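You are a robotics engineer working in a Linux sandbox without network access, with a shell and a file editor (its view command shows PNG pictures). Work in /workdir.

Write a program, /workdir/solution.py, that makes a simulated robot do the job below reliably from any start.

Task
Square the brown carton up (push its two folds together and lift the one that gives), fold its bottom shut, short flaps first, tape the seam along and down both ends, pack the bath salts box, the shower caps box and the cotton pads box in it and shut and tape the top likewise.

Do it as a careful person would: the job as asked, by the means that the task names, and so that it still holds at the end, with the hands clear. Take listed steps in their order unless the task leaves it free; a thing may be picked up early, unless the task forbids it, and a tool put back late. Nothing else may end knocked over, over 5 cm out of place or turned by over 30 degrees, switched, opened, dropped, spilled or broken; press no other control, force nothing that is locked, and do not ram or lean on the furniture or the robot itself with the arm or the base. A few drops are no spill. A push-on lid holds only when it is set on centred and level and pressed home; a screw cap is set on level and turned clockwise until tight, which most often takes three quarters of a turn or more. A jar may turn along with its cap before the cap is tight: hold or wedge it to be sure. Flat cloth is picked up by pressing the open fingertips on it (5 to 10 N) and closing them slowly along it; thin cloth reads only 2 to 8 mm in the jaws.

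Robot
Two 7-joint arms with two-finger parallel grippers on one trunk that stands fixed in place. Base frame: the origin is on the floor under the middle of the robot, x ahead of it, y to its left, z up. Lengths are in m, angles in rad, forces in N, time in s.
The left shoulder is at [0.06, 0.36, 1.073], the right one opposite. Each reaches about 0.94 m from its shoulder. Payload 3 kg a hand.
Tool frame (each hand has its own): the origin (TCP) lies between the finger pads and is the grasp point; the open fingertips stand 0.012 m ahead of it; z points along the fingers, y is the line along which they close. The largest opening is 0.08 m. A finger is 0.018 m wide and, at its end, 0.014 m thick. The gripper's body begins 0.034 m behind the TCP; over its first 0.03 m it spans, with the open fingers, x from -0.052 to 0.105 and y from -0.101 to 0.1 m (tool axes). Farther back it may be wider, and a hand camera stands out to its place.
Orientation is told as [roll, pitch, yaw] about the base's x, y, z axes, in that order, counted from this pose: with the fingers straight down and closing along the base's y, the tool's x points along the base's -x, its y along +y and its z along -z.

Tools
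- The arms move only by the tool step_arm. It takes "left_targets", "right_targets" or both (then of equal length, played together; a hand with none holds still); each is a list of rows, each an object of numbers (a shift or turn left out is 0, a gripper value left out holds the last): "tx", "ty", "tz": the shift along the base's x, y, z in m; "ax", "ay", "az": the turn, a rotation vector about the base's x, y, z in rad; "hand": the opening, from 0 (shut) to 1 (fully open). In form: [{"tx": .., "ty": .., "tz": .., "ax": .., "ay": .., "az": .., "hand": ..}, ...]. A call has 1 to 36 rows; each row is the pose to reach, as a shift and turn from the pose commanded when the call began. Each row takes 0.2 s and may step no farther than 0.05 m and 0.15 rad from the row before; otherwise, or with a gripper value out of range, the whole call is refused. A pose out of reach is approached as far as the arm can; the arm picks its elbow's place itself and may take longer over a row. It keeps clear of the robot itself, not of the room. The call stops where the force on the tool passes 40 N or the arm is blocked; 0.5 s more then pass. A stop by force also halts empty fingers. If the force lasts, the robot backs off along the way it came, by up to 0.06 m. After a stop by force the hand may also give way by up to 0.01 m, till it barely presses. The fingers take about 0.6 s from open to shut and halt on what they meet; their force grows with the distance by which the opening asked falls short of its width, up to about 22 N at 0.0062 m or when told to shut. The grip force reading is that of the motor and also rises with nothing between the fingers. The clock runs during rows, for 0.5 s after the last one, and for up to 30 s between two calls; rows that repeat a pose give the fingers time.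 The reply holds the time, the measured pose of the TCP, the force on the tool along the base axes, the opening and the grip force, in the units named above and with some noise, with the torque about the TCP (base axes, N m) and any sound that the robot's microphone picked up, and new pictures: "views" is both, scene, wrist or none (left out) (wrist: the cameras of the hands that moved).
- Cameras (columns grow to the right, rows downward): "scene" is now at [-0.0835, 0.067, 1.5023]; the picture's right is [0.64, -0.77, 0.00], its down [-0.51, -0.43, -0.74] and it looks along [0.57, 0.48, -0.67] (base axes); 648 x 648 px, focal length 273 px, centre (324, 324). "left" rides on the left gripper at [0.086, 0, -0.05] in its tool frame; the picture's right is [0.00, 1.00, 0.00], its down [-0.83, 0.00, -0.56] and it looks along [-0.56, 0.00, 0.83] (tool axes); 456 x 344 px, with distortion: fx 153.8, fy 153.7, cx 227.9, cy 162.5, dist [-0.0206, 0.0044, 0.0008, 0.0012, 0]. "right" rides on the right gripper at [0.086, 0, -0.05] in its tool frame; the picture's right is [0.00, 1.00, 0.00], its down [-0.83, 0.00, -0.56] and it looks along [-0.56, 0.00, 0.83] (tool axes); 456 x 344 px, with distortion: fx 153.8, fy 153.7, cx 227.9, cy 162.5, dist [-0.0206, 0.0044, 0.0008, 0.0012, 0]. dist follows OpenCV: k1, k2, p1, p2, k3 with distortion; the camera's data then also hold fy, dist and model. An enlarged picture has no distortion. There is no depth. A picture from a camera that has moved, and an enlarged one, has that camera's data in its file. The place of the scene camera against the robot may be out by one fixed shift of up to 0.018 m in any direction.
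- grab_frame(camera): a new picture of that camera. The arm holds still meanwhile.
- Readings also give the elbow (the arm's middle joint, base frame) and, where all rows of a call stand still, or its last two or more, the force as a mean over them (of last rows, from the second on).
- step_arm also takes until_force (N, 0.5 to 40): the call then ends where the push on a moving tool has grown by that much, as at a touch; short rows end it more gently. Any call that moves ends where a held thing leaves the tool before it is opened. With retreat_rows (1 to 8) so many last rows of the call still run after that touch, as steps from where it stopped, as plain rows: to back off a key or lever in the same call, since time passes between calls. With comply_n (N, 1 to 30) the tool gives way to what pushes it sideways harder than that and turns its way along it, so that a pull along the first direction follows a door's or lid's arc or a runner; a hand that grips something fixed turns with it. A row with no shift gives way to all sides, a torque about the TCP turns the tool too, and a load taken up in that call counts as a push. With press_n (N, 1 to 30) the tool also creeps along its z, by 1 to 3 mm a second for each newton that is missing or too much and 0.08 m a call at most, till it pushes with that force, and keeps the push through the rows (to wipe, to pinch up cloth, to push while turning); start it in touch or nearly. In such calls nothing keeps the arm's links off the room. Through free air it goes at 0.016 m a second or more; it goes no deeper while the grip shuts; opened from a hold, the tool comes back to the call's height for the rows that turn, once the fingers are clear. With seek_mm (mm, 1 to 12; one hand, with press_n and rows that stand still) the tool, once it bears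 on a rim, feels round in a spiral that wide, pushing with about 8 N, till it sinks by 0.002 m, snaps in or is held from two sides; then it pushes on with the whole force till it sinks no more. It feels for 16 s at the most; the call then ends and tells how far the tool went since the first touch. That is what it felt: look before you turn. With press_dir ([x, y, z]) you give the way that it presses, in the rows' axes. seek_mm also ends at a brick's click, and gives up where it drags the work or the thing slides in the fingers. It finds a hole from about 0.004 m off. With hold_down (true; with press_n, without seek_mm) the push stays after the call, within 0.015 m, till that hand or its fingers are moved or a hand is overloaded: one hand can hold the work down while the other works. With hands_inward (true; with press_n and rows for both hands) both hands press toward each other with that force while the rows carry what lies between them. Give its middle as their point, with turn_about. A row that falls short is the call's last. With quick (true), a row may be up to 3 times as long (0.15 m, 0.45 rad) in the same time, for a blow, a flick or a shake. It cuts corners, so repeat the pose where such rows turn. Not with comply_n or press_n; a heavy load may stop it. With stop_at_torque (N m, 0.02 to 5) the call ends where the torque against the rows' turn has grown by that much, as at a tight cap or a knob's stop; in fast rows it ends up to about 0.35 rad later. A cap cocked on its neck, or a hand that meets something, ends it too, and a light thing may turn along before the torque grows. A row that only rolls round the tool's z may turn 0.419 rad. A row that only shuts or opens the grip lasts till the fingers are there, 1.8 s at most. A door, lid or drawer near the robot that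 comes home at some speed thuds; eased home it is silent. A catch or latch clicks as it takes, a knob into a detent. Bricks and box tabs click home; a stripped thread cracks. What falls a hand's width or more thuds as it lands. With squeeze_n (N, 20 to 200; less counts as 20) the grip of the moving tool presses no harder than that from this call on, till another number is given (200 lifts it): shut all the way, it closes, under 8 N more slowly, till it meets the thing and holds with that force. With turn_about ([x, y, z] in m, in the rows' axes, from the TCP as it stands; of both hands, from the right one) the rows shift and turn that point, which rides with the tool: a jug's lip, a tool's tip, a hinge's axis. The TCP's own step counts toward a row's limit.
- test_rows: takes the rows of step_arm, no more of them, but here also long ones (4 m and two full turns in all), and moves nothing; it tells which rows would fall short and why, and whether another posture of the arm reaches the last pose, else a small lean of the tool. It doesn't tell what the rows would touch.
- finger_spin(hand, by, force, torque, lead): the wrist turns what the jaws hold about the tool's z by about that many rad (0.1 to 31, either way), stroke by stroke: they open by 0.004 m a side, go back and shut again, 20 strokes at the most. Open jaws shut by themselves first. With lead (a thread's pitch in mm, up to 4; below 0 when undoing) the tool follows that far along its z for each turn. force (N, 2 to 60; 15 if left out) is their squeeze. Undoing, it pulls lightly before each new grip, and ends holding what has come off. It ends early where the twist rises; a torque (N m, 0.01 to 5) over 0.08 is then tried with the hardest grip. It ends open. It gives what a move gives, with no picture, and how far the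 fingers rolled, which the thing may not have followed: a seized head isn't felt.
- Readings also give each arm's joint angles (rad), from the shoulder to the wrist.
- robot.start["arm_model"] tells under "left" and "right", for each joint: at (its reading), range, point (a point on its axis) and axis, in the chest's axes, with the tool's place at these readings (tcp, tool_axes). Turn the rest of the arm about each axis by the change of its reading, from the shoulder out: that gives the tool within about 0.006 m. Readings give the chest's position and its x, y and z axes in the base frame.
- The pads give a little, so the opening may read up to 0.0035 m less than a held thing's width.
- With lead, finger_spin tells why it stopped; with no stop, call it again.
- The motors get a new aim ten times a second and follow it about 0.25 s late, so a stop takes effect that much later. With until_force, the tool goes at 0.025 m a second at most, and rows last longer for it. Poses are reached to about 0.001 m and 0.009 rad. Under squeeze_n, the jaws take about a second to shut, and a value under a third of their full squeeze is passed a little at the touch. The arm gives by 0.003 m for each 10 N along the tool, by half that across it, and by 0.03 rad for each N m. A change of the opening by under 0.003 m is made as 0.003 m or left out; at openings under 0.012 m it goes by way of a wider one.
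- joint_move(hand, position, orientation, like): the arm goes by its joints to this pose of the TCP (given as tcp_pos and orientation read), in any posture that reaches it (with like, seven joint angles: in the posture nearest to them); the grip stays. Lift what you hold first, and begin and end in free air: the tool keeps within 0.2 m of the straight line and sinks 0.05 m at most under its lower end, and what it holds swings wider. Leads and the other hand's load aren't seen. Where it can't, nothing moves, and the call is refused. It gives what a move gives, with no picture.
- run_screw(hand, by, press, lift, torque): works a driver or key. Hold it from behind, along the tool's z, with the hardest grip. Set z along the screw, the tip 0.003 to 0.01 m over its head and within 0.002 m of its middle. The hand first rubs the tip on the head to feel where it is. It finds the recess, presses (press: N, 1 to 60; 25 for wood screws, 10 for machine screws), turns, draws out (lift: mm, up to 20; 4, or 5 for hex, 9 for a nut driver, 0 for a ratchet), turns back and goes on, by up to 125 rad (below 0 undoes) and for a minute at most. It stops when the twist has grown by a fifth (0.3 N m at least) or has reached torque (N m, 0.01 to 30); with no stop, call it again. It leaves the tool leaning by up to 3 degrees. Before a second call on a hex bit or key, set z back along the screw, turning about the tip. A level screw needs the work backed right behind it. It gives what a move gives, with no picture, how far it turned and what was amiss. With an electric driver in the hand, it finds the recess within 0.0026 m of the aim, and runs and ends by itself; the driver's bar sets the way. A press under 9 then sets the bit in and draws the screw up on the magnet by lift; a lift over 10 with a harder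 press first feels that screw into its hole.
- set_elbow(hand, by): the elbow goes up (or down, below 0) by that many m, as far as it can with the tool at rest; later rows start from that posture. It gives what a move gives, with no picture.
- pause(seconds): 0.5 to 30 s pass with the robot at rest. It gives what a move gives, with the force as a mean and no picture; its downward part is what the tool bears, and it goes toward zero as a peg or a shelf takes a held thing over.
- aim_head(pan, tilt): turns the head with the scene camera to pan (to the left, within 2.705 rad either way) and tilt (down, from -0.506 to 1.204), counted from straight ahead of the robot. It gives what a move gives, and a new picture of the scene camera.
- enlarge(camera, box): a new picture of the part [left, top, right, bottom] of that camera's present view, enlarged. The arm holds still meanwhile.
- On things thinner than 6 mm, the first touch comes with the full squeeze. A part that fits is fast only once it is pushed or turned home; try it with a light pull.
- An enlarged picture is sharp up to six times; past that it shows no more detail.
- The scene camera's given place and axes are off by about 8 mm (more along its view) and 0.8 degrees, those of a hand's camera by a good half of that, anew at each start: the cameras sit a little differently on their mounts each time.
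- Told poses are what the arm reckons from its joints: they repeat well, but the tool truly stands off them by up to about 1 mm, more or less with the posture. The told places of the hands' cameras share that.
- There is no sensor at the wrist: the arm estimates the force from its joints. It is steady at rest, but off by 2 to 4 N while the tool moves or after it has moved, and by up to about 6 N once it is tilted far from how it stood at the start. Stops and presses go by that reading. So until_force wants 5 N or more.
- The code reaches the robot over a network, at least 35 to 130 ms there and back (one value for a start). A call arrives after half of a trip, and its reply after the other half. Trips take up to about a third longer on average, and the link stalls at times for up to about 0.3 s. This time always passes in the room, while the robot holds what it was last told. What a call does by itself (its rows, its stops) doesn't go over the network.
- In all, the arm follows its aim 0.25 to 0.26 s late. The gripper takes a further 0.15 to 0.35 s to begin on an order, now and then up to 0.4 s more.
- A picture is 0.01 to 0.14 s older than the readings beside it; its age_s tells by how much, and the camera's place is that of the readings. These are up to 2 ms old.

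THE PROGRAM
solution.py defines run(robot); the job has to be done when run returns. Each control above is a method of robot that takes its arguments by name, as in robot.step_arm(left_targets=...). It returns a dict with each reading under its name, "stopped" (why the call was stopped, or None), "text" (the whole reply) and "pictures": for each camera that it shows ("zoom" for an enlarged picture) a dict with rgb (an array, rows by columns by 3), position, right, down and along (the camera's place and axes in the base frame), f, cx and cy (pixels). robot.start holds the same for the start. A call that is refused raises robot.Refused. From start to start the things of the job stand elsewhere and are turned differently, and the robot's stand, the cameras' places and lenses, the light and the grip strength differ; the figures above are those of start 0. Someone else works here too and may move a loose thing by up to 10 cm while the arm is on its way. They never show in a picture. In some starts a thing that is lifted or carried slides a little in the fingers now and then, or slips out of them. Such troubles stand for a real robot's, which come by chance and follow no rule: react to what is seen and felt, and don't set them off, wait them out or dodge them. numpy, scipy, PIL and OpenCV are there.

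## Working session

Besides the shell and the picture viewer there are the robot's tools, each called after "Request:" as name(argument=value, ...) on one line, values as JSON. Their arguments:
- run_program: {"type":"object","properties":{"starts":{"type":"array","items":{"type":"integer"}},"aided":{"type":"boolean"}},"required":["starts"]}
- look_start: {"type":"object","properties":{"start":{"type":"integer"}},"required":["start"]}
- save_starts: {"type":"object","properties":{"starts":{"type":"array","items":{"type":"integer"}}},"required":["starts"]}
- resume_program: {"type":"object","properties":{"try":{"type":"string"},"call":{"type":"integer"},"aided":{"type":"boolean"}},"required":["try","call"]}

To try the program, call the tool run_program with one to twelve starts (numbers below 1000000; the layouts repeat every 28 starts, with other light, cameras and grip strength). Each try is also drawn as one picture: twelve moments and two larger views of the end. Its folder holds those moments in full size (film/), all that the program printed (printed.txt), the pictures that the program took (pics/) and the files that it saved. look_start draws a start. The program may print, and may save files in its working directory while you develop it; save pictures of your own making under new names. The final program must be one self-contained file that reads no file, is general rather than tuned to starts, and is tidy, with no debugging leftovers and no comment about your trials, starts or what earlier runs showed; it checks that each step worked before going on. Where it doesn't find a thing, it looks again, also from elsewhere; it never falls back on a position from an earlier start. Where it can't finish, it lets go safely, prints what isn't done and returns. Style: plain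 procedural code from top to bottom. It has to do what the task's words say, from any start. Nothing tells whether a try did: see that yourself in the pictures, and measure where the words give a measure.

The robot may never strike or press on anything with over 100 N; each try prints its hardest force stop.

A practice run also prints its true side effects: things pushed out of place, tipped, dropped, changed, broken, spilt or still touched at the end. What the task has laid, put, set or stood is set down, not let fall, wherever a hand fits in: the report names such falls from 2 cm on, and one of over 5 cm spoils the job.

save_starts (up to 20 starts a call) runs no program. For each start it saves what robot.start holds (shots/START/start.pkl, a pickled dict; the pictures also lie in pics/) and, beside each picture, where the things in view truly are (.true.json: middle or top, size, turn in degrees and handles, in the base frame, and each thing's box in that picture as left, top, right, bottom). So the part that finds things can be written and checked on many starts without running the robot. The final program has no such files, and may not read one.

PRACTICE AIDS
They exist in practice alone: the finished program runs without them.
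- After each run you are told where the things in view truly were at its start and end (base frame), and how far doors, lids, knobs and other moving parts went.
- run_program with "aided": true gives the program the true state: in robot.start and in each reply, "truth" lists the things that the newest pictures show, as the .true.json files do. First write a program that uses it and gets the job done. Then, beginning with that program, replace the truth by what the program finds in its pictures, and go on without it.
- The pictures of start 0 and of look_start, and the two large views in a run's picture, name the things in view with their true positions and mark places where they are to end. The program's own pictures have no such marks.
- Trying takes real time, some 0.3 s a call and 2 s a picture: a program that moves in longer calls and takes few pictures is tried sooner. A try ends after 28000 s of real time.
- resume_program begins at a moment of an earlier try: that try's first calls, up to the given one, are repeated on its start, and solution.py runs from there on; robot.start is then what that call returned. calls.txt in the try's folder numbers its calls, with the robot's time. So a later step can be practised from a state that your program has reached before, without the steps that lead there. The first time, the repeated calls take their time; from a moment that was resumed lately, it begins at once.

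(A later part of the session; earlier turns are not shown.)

View /workdir/pics/m.png

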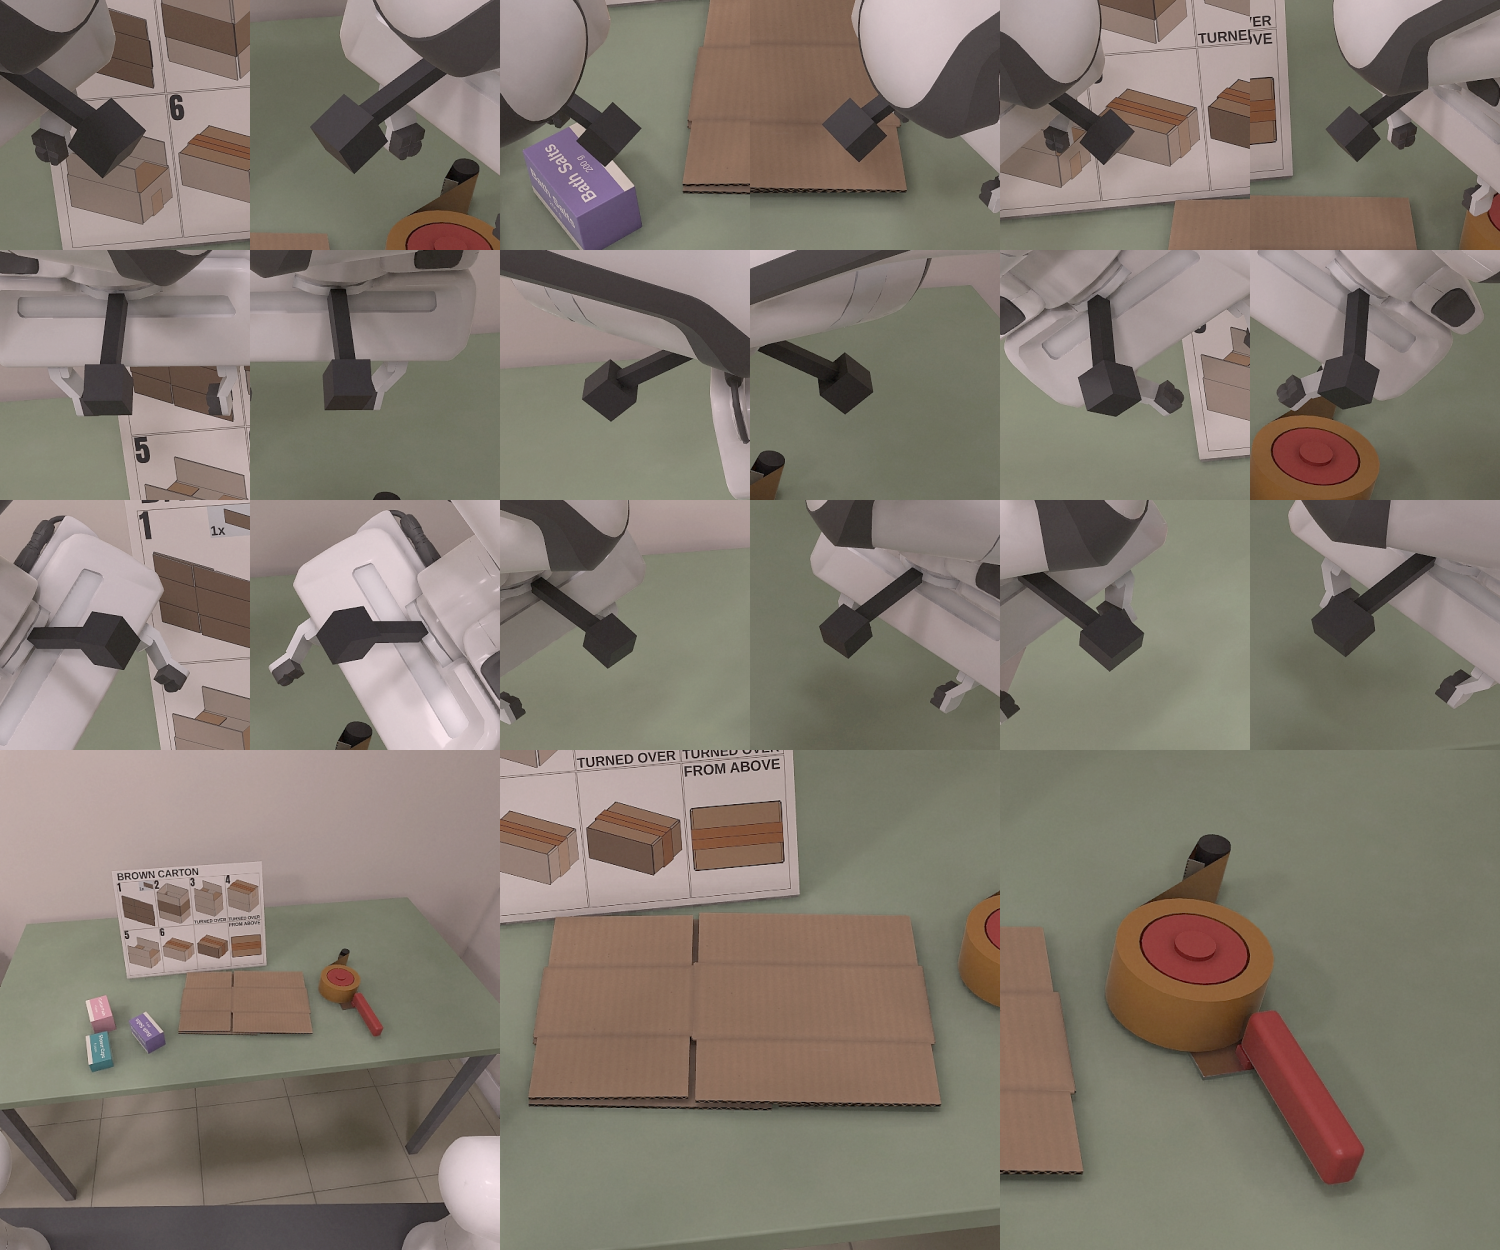

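```bash
cd /workdir && ls && cat lib1.py
```

```text
dry.py
exp_close.py
exp_flip.py
exp_overfold.py
exp_pack.py
exp_tape1.py
exp_tape2.py
exp_tip.py
exp_top.py
ik.py
kin.py
last.sh
lib0.py
lib1.py
mont.py
pics
rect.py
runs
shots
solution.py
start0
survey.py
import numpy as np, json
from scipy.spatial.transform import Rotation as Rot
from PIL import Image
np.set_printoptions(precision=3,suppress=True,linewidth=200)
R0=np.diag([-1.,1.,-1.])
S={'cmd':{},'n':0,'T':{}}
X,Y,Z=np.eye(3)
D=np.radians
def print(*a):
    with open('log.txt','a') as f: f.write(' '.join(str(x) for x in a)+'\n')
def V(*a): return np.array(a,float)
def rpy2R(o): return Rot.from_euler('xyz',o).as_matrix()@R0
def R2rpy(R): return Rot.from_matrix(R@R0).as_euler('xyz')
def rv(v): return Rot.from_rotvec(v).as_matrix()
def lg(R): return Rot.from_matrix(R).as_rotvec()
def unit(v): v=np.array(v,float); return v/np.linalg.norm(v)
def H(p=(0,0,0),R=np.eye(3)):
    T=np.eye(4); T[:3,:3]=R; T[:3,3]=p; return T
def inv(T): return H(-T[:3,:3].T@T[:3,3],T[:3,:3].T)
def ap(T,p): return np.asarray(p,float)@T[:3,:3].T+T[:3,3]
def tool(p,z,x):
    z=unit(z); y=unit(np.cross(z,x)); return H(p,np.c_[np.cross(y,z),y,z])
def about(p,w): R=rv(w); return H(np.array(p)-R@p,R)
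def pose(h):
    r=S['r']; return H(r[h+'_tcp_pos'], rpy2R(r[h+'_orientation']))
def force(h): return np.array(S['r'][h+'_force'])
def begin(robot):
    S['robot']=robot; S['r']=robot.start
    if 'left_tcp_pos' not in robot.start: call('pause',seconds=0.5)
    for h in ('left','right'): S['cmd'][h]=pose(h)
    for t in robot.start.get('truth',[]): S['T'][t['name'].replace('brown carton ','')]=t
def call(name,**kw):
    r=getattr(S['robot'],name)(**kw); S['n']+=1
    if 'left_tcp_pos' in r: S['r']=r
    import pickle
    with open('replies.pkl','ab') as f: pickle.dump({**{k:v for k,v in S['r'].items() if k!='pictures'},'truth':list({**S['T'],**{t['name'].replace('brown carton ',''):t for t in r.get('truth',[])}}.values())},f)
    for t in r.get('truth',[]): S['T'][t['name'].replace('brown carton ','')]=dict(t,n=S['n'])
    known=('time_s','left_','right_','chest','head pan','left joints allow','right joints allow','stops so far')
    extra=[l for l in r['text'].split('\n') if l and not l.startswith(known) and 'it has an f' not in l and l!='taken']
    if extra: print('   [%d %s]'%(S['n'],name),' / '.join(extra).split('; the commanded pose')[0].replace('the force on the tool ','').replace(' (the readings are from after the stop)','')[:300]+''.join(' || '+e for e in extra[1:]))
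    return r
def lerp(A,B,t): return H(A[:3,3]+(B[:3,3]-A[:3,3])*t, rv(lg(B[:3,:3]@A[:3,:3].T)*t)@A[:3,:3])
def gap(A,B): return np.linalg.norm(A[:3,3]-B[:3,3]), np.linalg.norm(lg(B[:3,:3]@A[:3,:3].T))
def go(left=None,right=None,lh=None,rh=None,step=0.04,astep=0.13,hold=0,**kw):
    P={h:([p] if isinstance(p,np.ndarray) else list(p)) for h,p in (('left',left),('right',right)) if p is not None}
    G={'left':lh,'right':rh}
    m=max([len(p) for p in P.values()]+[1])
    for h in G:
        if G[h] is not None and h not in P: P[h]=[S['cmd'][h]]
    for h in P: P[h]=[S['cmd'][h]]+P[h]+[P[h][-1]]*(m-len(P[h])+hold)
    W={h:[] for h in P}
    for i in range(m+hold):
        g=np.array([gap(P[h][i],P[h][i+1]) for h in P]).max(0)
        n=max(1,int(np.ceil(max(g[0]/step,g[1]/astep)-1e-6)))
        for h in P: W[h]+=[lerp(P[h][i],P[h][i+1],(k+1)/n) for k in range(n)]
    N=len(next(iter(W.values())))
    for a in range(0,N,36):
        args={}
        for h in W:
            C=S['cmd'][h]; rows=[]
            for T in W[h][a:a+36]:
                row=dict(zip(['tx','ty','tz','ax','ay','az'],map(float,np.r_[T[:3,3]-C[:3,3],lg(T[:3,:3]@C[:3,:3].T)])))
                if G[h] is not None: row['hand']=float(G[h])
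                rows.append(row)
            args[h+'_targets']=rows
        r=call('step_arm',**args,**kw)
        for h in W:
            S['cmd'][h]=W[h][a:a+36][-1]; g=gap(S['cmd'][h],pose(h))
            if r['stopped'] or 'commanded pose' in r['text'] or 'press_n' in kw or 'comply_n' in kw: S['cmd'][h]=pose(h)
            elif g[0]>0.02 or g[1]>0.08: print('   OFF',h,np.array(g))
        if 'out of reach' in r['text']: raise Halt('reach')
        if r['stopped']:
            if 'until_force' not in kw and 'stop_at_torque' not in kw and not S.get('lax'): raise Halt(r['stopped'])
            break
    return r
class Halt(Exception): pass
def run(robot):
    begin(robot)
    try: main()
    except Halt as e:
        print('HALT',str(e)[:150]); sw('halt'); print(S['r']['left_joint angles'],S['r']['right_joint angles']); snap([.64,0,.9],130)
def jmove(h,T,like=None):
    kw={} if like is None else {'like':[float(x) for x in like]}
    r=call('joint_move',hand=h,position=[float(x) for x in T[:3,3]],orientation=[float(x) for x in R2rpy(T[:3,:3])],**kw)
    S['cmd'][h]=T if not r['stopped'] else pose(h)
    return r
def proj(P,x):
    d=np.array(x)-P['position']; return P['cx']+P['f']*d@P['right']/(d@P['along']),P['cy']+P['f']*d@P['down']/(d@P['along'])
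def snap(x,s=60):
    if 'scene' not in S: S['scene']=call('grab_frame',camera='scene')['pictures']['scene']
    u,v=proj(S['scene'],x); u=np.clip(u,s,648-s); v=np.clip(v,s,648-s)
    return call('enlarge',camera='scene',box=[float(u-s),float(v-s),float(u+s),float(v+s)])['pictures']['zoom']
def lookpose(cam,target,up):
    a=unit(np.array(target,float)-cam)
    right=unit(np.cross(a,up)); down=np.cross(a,right)
    Ct=np.array([[0,1,0],[-0.8272,0,-0.5618],[-0.5618,0,0.8272]]).T
    R=Rot.from_matrix(np.c_[right,down,a]@Ct.T).as_matrix()
    return H(np.array(cam)-R@np.array([0.086,0,-0.05]),R)
def mm(p): return '('+','.join('%d'%round(1000*x) for x in p)+')'
def st(tag='',F=np.eye(4)):
    T=S['T']; c=T.get('brown carton',{})
    def a(n): t=T.get(n); return '-' if t is None else '%d'%t['now']+('' if t.get('n')==S['n'] else '?')
    ang='w%.1f'%T.get('left wall',{}).get('now',-1)+' b:'+','.join(a(n+' bottom flap') for n in ('left','right','front','back'))+' t:'+','.join(a(n+' top flap') for n in ('left','right','front','back'))
    hs=' '.join('%s%s f%s o%d'%(h[0].upper(),mm(ap(inv(F),pose(h)[:3,3])),mm(force(h)@F[:3,:3]/1000),1000*S['r'][h+'_opening']) for h in ('left','right'))
    print('%d %s C%s y%d t%d | %s | %s'%(S['n'],tag,mm(ap(inv(F),c.get('centre',[0,0,0]))),c.get('yaw',0),c.get('tilt',0),ang,hs))
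def down(p,yaw=0): return H(p,rv(Z*yaw)@R0)
def relocate(h,name,to,yaw2=0):
    t=S['T'][name]; a=(D(t['yaw'])+np.pi/2)%np.pi-np.pi/2; p=V(*t['centre']); p[2]=t['foot_top_z'][1]-0.012
    g={'left':'lh','right':'rh'}[h]
    go(**{h:[down(p+Z*0.1,a),down(p,a)],g:1}); go(**{g:0},squeeze_n=20)
    q=V(to[0],to[1],p[2]+0.001)
    go(**{h:[down(p+Z*0.1,a),down(q+Z*0.1,yaw2),down(q+Z*.01,yaw2),down(q,yaw2)]}); go(**{g:1}); go(**{h:down(q+Z*0.15,yaw2)})
def cframe():
    c=S['T']['brown carton']; return H([c['centre'][0],c['centre'][1],c['foot_top_z'][0]],rv(Z*D(c['yaw'])))
def finish():
    pass
def gst(tag=''):
    g=S['T']['red tape gun']; r=S['r']
    print(S['n'],tag,'gun',g['centre'],g['yaw'],g['tilt'],g.get('handles'),'' if g.get('n')==S['n'] else '?','f',r['right_force'],'tq',r['right_wrist_torque'],'o',r['right_opening'],r['right_finger_force'])
def bframe():
    T=S['T']; f=V(*T['brown carton']['centre']); b=V(*T['back wall']['centre'])
    x=V(*T['back bottom flap']['axis']); y=-V(*T['back wall']['axis']); x=unit(x); z=unit(np.cross(x,y))
    return H((f+b)/2,np.c_[x,np.cross(z,x),z])
def sw(tag='',F=np.eye(4)):
    T=S['T']; B=inv(F)@bframe()
    def a(n): t=T.get(n); return '-' if t is None else '%d'%t['now']+('' if t.get('n')==S['n'] else '?')
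    ang='w%.1f'%T.get('back wall',{}).get('now',-1)+' b:'+','.join(a(n+' bottom flap') for n in ('left','right','front','back'))+' t:'+','.join(a(n+' top flap') for n in ('left','right','front','back'))
    hs=' '.join('%s%s f%s o%d'%(h[0].upper(),mm(ap(inv(F),pose(h)[:3,3])),mm(force(h)@F[:3,:3]/1000),1000*S['r'][h+'_opening']) for h in ('left','right'))
    print('%d %s B%s y%d t%d|%s|%s'%(S['n'],tag,mm(B[:3,3]),np.degrees(np.arctan2(B[1,0],B[0,0])),np.degrees(np.arccos(min(1,abs(B[2,1])))),ang,hs))
def tipd(W,x,y,z,yaw): return W@down(V(x,y,z+0.012),D(yaw))
def clamp(c,half,psi,lam=0,yaw=0):
    out=[]
    for s in (1,-1):
        R=rv(Y*D(psi))@tool([0,0,0],[0,-s,0],Z)[:3,:3]@rv(-Y*D(lam))
        out.append(H(c,rv(Z*yaw))@H(Y*s*half,R)@H(-Z*.012))
    return out
def both(P,**k): return go([p[0] for p in P],[p[1] for p in P],**k)
def wframe(zt,ref):
    B=bframe(); x=B[:3,0]*np.sign(B[:3,0]@ref); return H([B[0,3],B[1,3],zt],rv(Z*np.arctan2(x[1],x[0])))
def pic(s=90): snap([.64,0,.87],s)
def longpose(W,Hl,th,r,lean,x=0):
    out=[]
    for s in (1,-1):
        d=V(0,-s*np.sin(D(th)),np.cos(D(th))); n=V(0,s*np.cos(D(th)),np.sin(D(th)))
        T=tool([0,0,0],[0,-s*np.sin(D(lean)),-np.cos(D(lean))],Y*s)
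        T[:3,3]=V(x,s*.072,Hl)+d*r+n*(.002+.009*abs(n@T[:3,0]))
        out.append(W@T@H(-Z*.012))
    return out
def turn90(zt,Hl,to):
    W=wframe(zt,-Y)
    g=down(V(0,.072,Hl+.055),0)
    go([H(Z*.08)@W@g,W@g],down([.5,-.33,1.1]),lh=.5); go(lh=0)
    W2=H([to[0],to[1],zt])
    go([lerp(W,W2,t)@g for t in np.linspace(0,1,7)[1:]],astep=.1,hold=1); sw('turned')
    go(lh=.5); go(H(Z*.08)@W2@g)
def longfold(W,Hl):
    both([[H([0,s*.08,.08])@T for s,T in zip((1,-1),longpose(W,Hl,0,.045,15))],longpose(W,Hl,-20,.048,15)],lh=1,rh=1); sw('ready',W); pic()
    for th in (10,20,30,45,60,75,90,96):
        both([longpose(W,Hl,th,np.interp(th,[30,80],[.045,.032]),np.interp(th,[0,60],[15,30]))],step=.01,hold=1); sw('th%d'%th,W)
        if th in (30,96): pic()
    both([[H([0,s*.04,.1])@T for s,T in zip((1,-1),longpose(W,Hl,90,.032,30))]],step=.02); sw('rest',W); pic()
def lp(W,Hl,th,l0=20,l1=45): return longpose(W,Hl,th,np.interp(th,[30,80],[.045,.034]),np.interp(th,[0,50],[l0,l1]))
def closelong(W,Hl):
    Hs=Hl-.004
    go([tipd(W,0,.035,Hs+.12,-90),tipd(W,0,.035,Hs+.055,-90)],[H([0,-.08,.08])@lp(W,Hl,0)[1],lp(W,Hl,-20)[1]],lh=1,rh=1); sw('over',W)
    go(tipd(W,0,.035,Hs-.002,-90),step=.012); sw('held',W); pic()
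    for th in (20,45,70,96):
        go(None,[lp(W,Hl,th-12)[1],lp(W,Hl,th)[1]],step=.012); sw('R%d'%th,W)
        if th in (45,96): pic()
    go([tipd(W,0,.035,Hs+.1,-90),H([0,.03,.06])@lp(W,Hl,-20)[0],lp(W,Hl,-20)[0]]); sw('Lout',W)
    for th in (20,45,70,96):
        go([lp(W,Hl,th-12)[0],lp(W,Hl,th)[0]],step=.012); sw('L%d'%th,W)
    pic()
    both([[H([0,s*.06,.1])@T for s,T in zip((1,-1),lp(W,Hl,90))]],step=.02); sw('rest',W); pic()
GRIP=tool([-.035,-.016,-.004],-Z,-X); ROLLER=V(.1435,-.0545,0)
def gunpose(W,x,z,phi,y=0):
    gx=-Z*np.cos(D(phi))+X*np.sin(D(phi)); gy=X*np.cos(D(phi))+Z*np.sin(D(phi))
    return W@H(V(x,y,z),np.c_[gx,gy,np.cross(gx,gy)])@H(-ROLLER)@GRIP
def tw(tag,W):
    G=pose('right')@inv(GRIP); g=S['T']['red tape gun']; B=inv(W)@bframe(); T=S['T']; r=S['r']
    print(S['n'],tag,'roller',mm(ap(inv(W)@G,ROLLER)),'f',mm(force('right')@W[:3,:3]/1000),'tq',r['right_wrist_torque'],'o%.1f'%(r['right_opening']*1000),'gun',mm(ap(inv(G),g['centre'])),mm(ap(inv(G),g.get('handles',[[0,0,0]])[0])),'' if g.get('n')==S['n'] else '?','B',mm(B[:3,3]),'y%d'%np.degrees(np.arctan2(B[1,0],B[0,0])),[int(T[n+' '+S.get('end','bottom')+' flap']['now']) for n in ('front','back')],'Lf',mm(force('left')/1000))
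def gunto(T,step=.005,astep=.06,**k):
    K=inv(GRIP)@H(ROLLER); A=S['cmd']['right']@K; B=T@K; g=gap(A,B); n=int(max(g[0]/step,g[1]/astep))+1
    return go(None,[lerp(A,B,(i+1)/n)@inv(K) for i in range(n)],**k)
```

```bash
cd /workdir && cat solution.py | sed -n '/^def main/,$p'; cat last.sh; cat mont.py; ls runs | tail -20
```

```text
def main():
    import pickle
    out=[]
    S['scene']=call('aim_head',pan=0.,tilt=.8)['pictures']['scene']
    for x,y,z,yaw,tilt in ((.5,.22,1.05,60,0),(.5,.22,.87,60,0),(.7,.22,.87,60,0),(.7,.22,1.0,0,0),(.65,.22,.95,-80,0),(.65,.22,.95,0,35),(.65,.25,.95,60,45),(.72,.5,.87,60,0),(.5,.5,.87,60,0)):
        P=[H([x,s*y,z],rv(-X*s*D(tilt))@rv(Z*s*D(yaw))@R0) for s in (1,-1)]
        both([P],hold=2,lh=1,rh=1)
        for h in ('left','right'):
            T=pose(h); out.append((h,T,snap(ap(T,[.093,0,-.065]),54)))
    both([[down([.4,.62,1.1]),down([.4,-.62,1.1])]],hold=1)
    sc=call('grab_frame',camera='scene')['pictures']['scene']
    wide=snap([.68,-.05,.74],215)
    near={n:snap(S['T'][n]['centre'] if 'carton' not in n else ap(cframe(),[.07,0,0]),70 if 'carton' in n else 54) for n in ('brown carton','red tape gun','bath salts box','shower caps box','cotton pads box')}
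    pickle.dump((out,sc,wide,near,S['T']),open('cal.pkl','wb'))
#!/bin/bash
# usage: last.sh [cols] [width] [pattern]
d=$(ls -d runs/* | tail -1); echo $d; cat $d/log.txt | cut -c1-${CUT:-260}; tail -5 $d/printed.txt
python3 mont.py pics/m.png ${1:-4} ${2:-400} $(ls $d/pics/*.png | grep -v 000_ | grep -E "${3:-zoom}")
import sys
from PIL import Image
out=sys.argv[1]; nc=int(sys.argv[2]); w=int(sys.argv[3]); fs=sys.argv[4:]
ims=[Image.open(f).convert('RGB') for f in fs]
ims=[i.resize((w,int(i.height*w/i.width)),Image.LANCZOS) for i in ims]
h=max(i.height for i in ims)
W=Image.new('RGB',(w*nc,h*((len(ims)+nc-1)//nc)))
for k,i in enumerate(ims): W.paste(i,(w*(k%nc),h*(k//nc)))
W.save(out)
025_start14
026_start14
027_start14
028_start14
029_start14
030_start14
031_start14
032_start14
033_start14
034_start14
035_start14
036_start14
037_start14
038_start14
039_start14
040_start14
041_start14
042_start15
042_start6
042_start9
```

```bash
cd /workdir && for f in exp_overfold exp_tip exp_close exp_tape2 exp_flip exp_pack exp_top; do echo "=== $f"; if grep -q '^def main' $f.py; then sed -n '/^def main/,$p' $f.py; else awk '/^def run/{n=NR} {l[NR]=$0} END{for(i=n;i<=NR;i++)print l[i]}' $f.py; fi; done
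```

```text
=== exp_overfold
def run(robot):
    begin(robot)
    F=H([0.659,-0.011,0.732],rv(Z*D(-91)))
    mid=ap(F,[0.0,0,0.05])
    def tip(p,lean,x,c=(0.009,0,0.012)):
        z=V(np.sin(D(lean)),0,-np.cos(D(lean)))
        return F@tool(V(*p),z,x)@H(-V(*c))
    cr=(-0.009,0,0.012)
    go(tip([-0.3,0,0.2],0,X),tip([0.1,0,0.03],0,X,cr),step=0.03); snap(mid,80)
    go(None,tip([0.1,0,0.04],0,X,cr)); st('',F); F[:2,3]=cframe()[:2,3]
    go(tip([-0.115,0,0.02],0,X),[tip([0.255,0,0.04],0,X,cr),tip([0.255,0,0.02],0,X,cr)],step=0.03); st('down',F)
    zl=zr=0.0025
    go([tip([-0.115,0,zl],0,X),tip([-0.105,0,zl],0,X)],[tip([0.255,0,zr],0,X,cr),tip([0.245,0,zr],0,X,cr)],step=0.006); st('in',F)
    go(tip([-0.092,0,zl],0,X),tip([0.232,0,zr+0.003],0,X,cr),step=0.003,hold=2); st('load',F)
    def rp(a,pre,dn,lean,cz): return tip([0.105+0.14*np.cos(D(a))-pre/1000,0,0.003+0.14*np.sin(D(a))-dn/1000],-lean,X,(-0.009,0,cz/1000))
    def lp(pre,ll): return tip([-0.105+pre/1000,0,zl+0.018*np.sin(D(ll))],ll,X)
    for a,pre,dn,lean,cz,ll in ((6,13,0,0,7,0),(12,11,0,0,7,0),(20,7,0,5,7,0),(30,3,0,25,4,5),(35,2,0,35,-15,10),(40,2,0,35,-36,15),(60,3,0,20,-37,35),(78,3,8,8,-37,50)):
        go(lp(pre,ll),rp(a,pre,dn,lean,cz),step=0.008,hold=1); st('a%d'%a,F)
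        if a in (40,78): snap(mid,80)
    go(lp(-30,50),rp(95,3,10,-10,-37),step=0.008,hold=1); st('95',F); snap(mid,80)
    go(tip([-0.35,0,0.2],20,X)); st('leftout',F)
    def arc(a): return rp(a,np.interp(a,[95,110],[3,0]),np.interp(a,[95,110,130],[10,5,2]),np.interp(a,[30,60,95,150],[35,20,-10,-60]),-37)
    go(None,[arc(a) for a in range(95,131,5)],hold=1); st('at130',F); snap(mid,80)
    go(None,[arc(a) for a in range(130,151,5)],hold=1); st('at150',F); snap(mid,80)
    go(None,[H([0,0,0.1])@arc(150)],step=0.01,hold=1); st('rel',F);snap(mid,80)
    call('pause',seconds=10); st('wait',F)
=== exp_tip
def main():
    zt=.731; pic()
    c=bframe()[:3,3]+Z*.034
    both([clamp(c+Z*.1,.25,-90),clamp(c,.14,-90)],lh=.45,rh=.45); sw('at')
    both([clamp(c,.102,-90)],step=.006,hold=1); sw('clamp'); pic()
    e=V(.62+.034,0,zt+.119)
    P=[clamp(c+Z*.015,.102,-90)]
    for t in np.linspace(0,1,7)[1:]:
        p=c+(e-c)*t; a=t*np.pi/2; p[2]=zt+.015+.108*np.cos(a)+.119*np.sin(a); P.append(clamp(p,.102,-90+90*t))
    both(P,step=.02,astep=.1,hold=1); sw('turned'); pic()
    both([clamp(e,.102,0)],step=.006); sw('down')
    both([clamp(e,.12,0),clamp(e,.2,0)],step=.02); sw('free')
    W=wframe(zt,Y); Hs=.163
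    def two(x,z): return tipd(W,x,0,Hs+z,-90),tipd(W,-x,0,Hs+z,-90)
    both([two(.26,.06),two(.18,.05)],lh=1,rh=1); sw('ready',W); pic()
    for x,z in ((.15,.05),(.125,.045),(.122,.02),(.122,.002)):
        both([two(x,z)],step=.01,hold=1); sw('fold',W)
    pic()
    for z in (.002,-.01,-.022,-.035):
        both([two(.122,z)],step=.01,hold=1); sw('z%d'%(z*1000),W)
        both([two(.122,.09)],step=.02,hold=2); sw('rest',W)
    pic()
=== exp_close
def main():
    zt=.731; Hl=.167; Hs=.163; pic()
    W=wframe(zt,Y)
    def two(x,z): return tipd(W,x,0,Hs+z,-90),tipd(W,-x,0,Hs+z,-90)
    for k in (3,6):
        both([two(.122,-.036)],step=.02,hold=1)
        call('pause',seconds=k)
        sw('press',W)
        both([two(.122,.09)],step=.02,hold=2); sw('rest',W)
    turn90(zt,Hl,(.62,0))
    W=wframe(zt,X)
    both([[H([0,s*.08,.08])@T for s,T in zip((1,-1),lp(W,Hl,0,15,30))],lp(W,Hl,-20,15,30)],lh=1,rh=1); sw('ready',W)
    for th in (20,40,60,96):
        both([lp(W,Hl,th-10,15,30),lp(W,Hl,th,15,30)],step=.01); sw('th%d'%th,W)
    pic(); call('pause',seconds=6)
    both([[H([0,s*.06,.1])@T for s,T in zip((1,-1),lp(W,Hl,90,15,30))]],step=.02); sw('rest',W); pic()
    G=H([.761,-.449,.7607],rv(Z*D(25)))
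    g=G@tool([-.035,-.016,-.004],-Z,-X)
    W=wframe(zt,X)
    go(tipd(W,-.07,0,Hl+.08,0),H(Z*.1)@g)
    go(tipd(W,-.07,0,Hl-.005,0),g,step=.012); sw('held',W); pic()
    go(rh=0,squeeze_n=200); gst('grip')
    go(None,H(Z*.03)@g,step=.005,hold=1); gst('lift'); snap([.7,-.3,.85],130)
=== exp_tape2
def main():
    zt=.731; Ht=.169; pic(); W=H([.617,-.001,zt]); R=.0125; E=.109; phi=-10
    S['cmd']['left']=tipd(W,-.07,0,Ht-.011,0)
    go(None,gunpose(W,E+.025,Ht-.055,phi),step=.02,hold=2); tw('behind',W)
    for d in (-.006,-.013):
        go(None,gunpose(W,E+R+d,Ht-.055,phi),step=.004,hold=2); tw('in%d'%(d*1000),W)
    for z in (-.045,-.03,-.012):
        go(None,gunpose(W,E+R-.013,Ht+z,phi),step=.005,hold=0); tw('z%d'%(z*1000),W)
    for x,z in ((.116,.003),(.109,.012),(.1,.011)):
        go(None,gunpose(W,x,Ht+z,phi),step=.004); tw('c',W)
    for x in (.09,.075,.06):
        go(None,gunpose(W,x,Ht+R-.004,phi),step=.005); tw('x%d'%(x*1000),W)
    go([tipd(W,-.07,0,Ht+.06,0)],step=.01); tw('lift',W)
    go([tipd(W,-.07,.2,Ht+.06,0),lookpose([.71,.16,1.03],[.71,0,.88],Z)],hold=2)
    def look():
        p=ap(W,[.05,0,Ht]); snap(p,40)
        P=call('grab_frame',camera='left')['pictures']['left']; u,v=proj(P,p); call('enlarge',camera='left',box=[float(u-110),float(v-80),float(u+110),float(v+80)])
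    look()
    for x in (.045,.03,0,-.03):
        go(None,gunpose(W,x,Ht+R-.004,phi),step=.005); tw('x%d'%(x*1000),W)
    look()
=== exp_flip
def main():
    zt=.731; Ht=.169; pic(); W=H([.617,-.001,zt]); R=.0125; E=.109
    G=H([.761,-.449,.7607],rv(Z*D(25))); g=G@GRIP
    S['cmd']['left']=H(-Z*.012)@W@tool([.05,.045,Ht+.008],[0,-.87,-.5],Z)@H(-Z*.012)
    go(H([0,.1,.08])@pose('left'))
    go(None,H([-.1,.05,.15])@g,step=.02,astep=.06); go(None,H(Z*.03)@g,step=.02); gst('above'); go(None,g,step=.005); gst('down'); go(rh=.7); go(None,H(Z*.15)@g); gst('put')
    both([clamp2(W,[0,0,.2],.2,0,0),clamp2(W,[0,0,.109],.095,0,0)],lh=1,rh=1); sw('at',W); pic()
    both([clamp2(W,[0,0,.109],.067,0,0)],step=.006,hold=1); sw('clamp',W)
    both([clamp2(W,[0,0,.17],.067,p,0) for p in range(0,-181,-15)],step=.02,astep=.14); sw('rolled',W); pic()
    both([clamp2(W,[0,0,.17-l*.0015],.067,-180,l) for l in range(0,41,5)],step=.02); sw('leant',W)
    both([clamp2(W,[0,0,.055],.067,-180,40)],step=.004,until_force=6); sw('down',W); pic()
    both([clamp2(W,[0,0,.07],.085,-180,40),clamp2(W,[0,0,.2],.13,-180,40)],step=.02); sw('free',W)
    W=wframe(zt,X); Hl=.098
    def ins(y,z): return [W@tool([0,s*y,Hl+z],[0,-s*np.sin(D(25)),-np.cos(D(25))],Y*s)@H(-Z*.012) for s in (1,-1)]
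    both([ins(.06,.1),ins(.046,.075),ins(.046,.055)],step=.02); sw('in',W); pic()
    both([ins(.072+.055*np.sin(D(a))-.01*np.cos(D(a)),.055*np.cos(D(a))+.006*np.sin(D(a))) for a in range(0,91,10)],step=.012,hold=5); sw('splay',W); pic()
    both([ins(.13,.1),ins(.25,.15)],step=.02); sw('rest',W); pic()
=== exp_pack
def main():
    zt=.731; pic(); W=wframe(zt,X); Hl=.098; Hs=.094
    for name,h,x,off,yaw,ztip in (('bath salts box',.05,-.052,.011,-180,.057),('shower caps box',.032,-.052,.011,-180,.081),('cotton pads box',.054,.048,.008,0,.057)):
        t=S['T'][name]; p=V(t['centre'][0]+off*-1,t['centre'][1],zt+h-.011+.012)
        go([down(p+Z*.2),down(p+Z*.04)],lh=1); go(down(p),step=.015); go(lh=0,squeeze_n=20)
        e=tipd(W,x-np.sign(x)*off,0,ztip,yaw)
        go([down(p+Z*.22),tipd(W,0,.25,.25,yaw/2),H(Z*(.23-ztip))@e],hold=2); bx('over',W)
        go(H(Z*.05)@e,step=.025); go(e,step=.01,hold=1); bx('in',W); sw('',W); pic()
        go(lh=.8); go(H(Z*.15)@e,step=.02); bx('out',W); sw('',W)
        go([tipd(W,0,.25,.25,yaw/2),down([.6,.5,1.0])]); pic()
    def q(th): return longpose(W,Hl,th,.047,max(15,-th+8))
    both([[H([0,s*.08,.05])@T for s,T in zip((1,-1),q(-62))],q(-62)],lh=1,rh=1); sw('under',W); pic()
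    for top in (10,25,40):
        both([q(a) for a in range(-50,top+1,15)],step=.012); sw('up%d'%top,W)
        both([q(-50)]); sw('rest',W)
=== exp_top
def main():
    zt=.731; pic(); W=wframe(zt,X); Hl=.098; Hs=.094
    g=down(V(0,.075,Hl+.055),0)
    go([H([0,.1,.1])@W@g,H(Z*.08)@W@g,W@g],down([.5,-.33,1.1]),lh=.6); go(lh=0,squeeze_n=200); sw('grip',W)
    W2=H([.62,0,zt],rv(-Z*np.pi/2))
    go([lerp(W,W2,t)@g for t in np.linspace(0,1,7)[1:]],astep=.1,hold=1); sw('turned')
    go(lh=.5); go(H(Z*.08)@W2@g)
    W=wframe(zt,Y)
    def two(x,z,z2): return tipd(W,x,0,Hs+z,-90),tipd(W,-x,0,Hs+z2,-90)
    both([two(.2,.12,.12),two(.18,.05,.05)],lh=1,rh=1); sw('ready',W); pic()
    both([two(x,z,z) for x,z in ((.15,.05),(.125,.045),(.122,.02),(.122,.002))],step=.01); sw('flat',W)
    both([two(.122,-.006,-.016)],step=.01,hold=1); sw('over',W); pic(); call('pause',seconds=9)
    both([two(.122,.09,.09)],step=.02,hold=2); sw('rest',W)
    turn90(zt,Hl,(.62,0)); pic()
    W=wframe(zt,X)
    go([tipd(W,0,.035,Hs+.12,-90),tipd(W,0,.035,Hs+.055,-90)],[H([0,-.08,.08])@lp(W,Hl,0)[1],lp(W,Hl,-25)[1]],lh=1,rh=1); sw('over',W)
    go(tipd(W,0,.035,Hs-.008,-90),step=.012); sw('held',W); pic()
    for th in (20,45,70,96):
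        go(None,[lp(W,Hl,th-12)[1],lp(W,Hl,th)[1]],step=.012); sw('R%d'%th,W)
        if th in (45,96): pic()
    go([tipd(W,0,.035,Hs+.1,-90),H([0,.03,.06])@lp(W,Hl,-25)[0],lp(W,Hl,-25)[0]]); sw('Lout',W)
    for th in (20,45,70,96):
        go([lp(W,Hl,th-12)[0],lp(W,Hl,th)[0]],step=.012); sw('L%d'%th,W)
    pic(); call('pause',seconds=6)
    both([[H([0,s*.06,.1])@T for s,T in zip((1,-1),lp(W,Hl,90))]],step=.02); sw('rest',W); pic()
```

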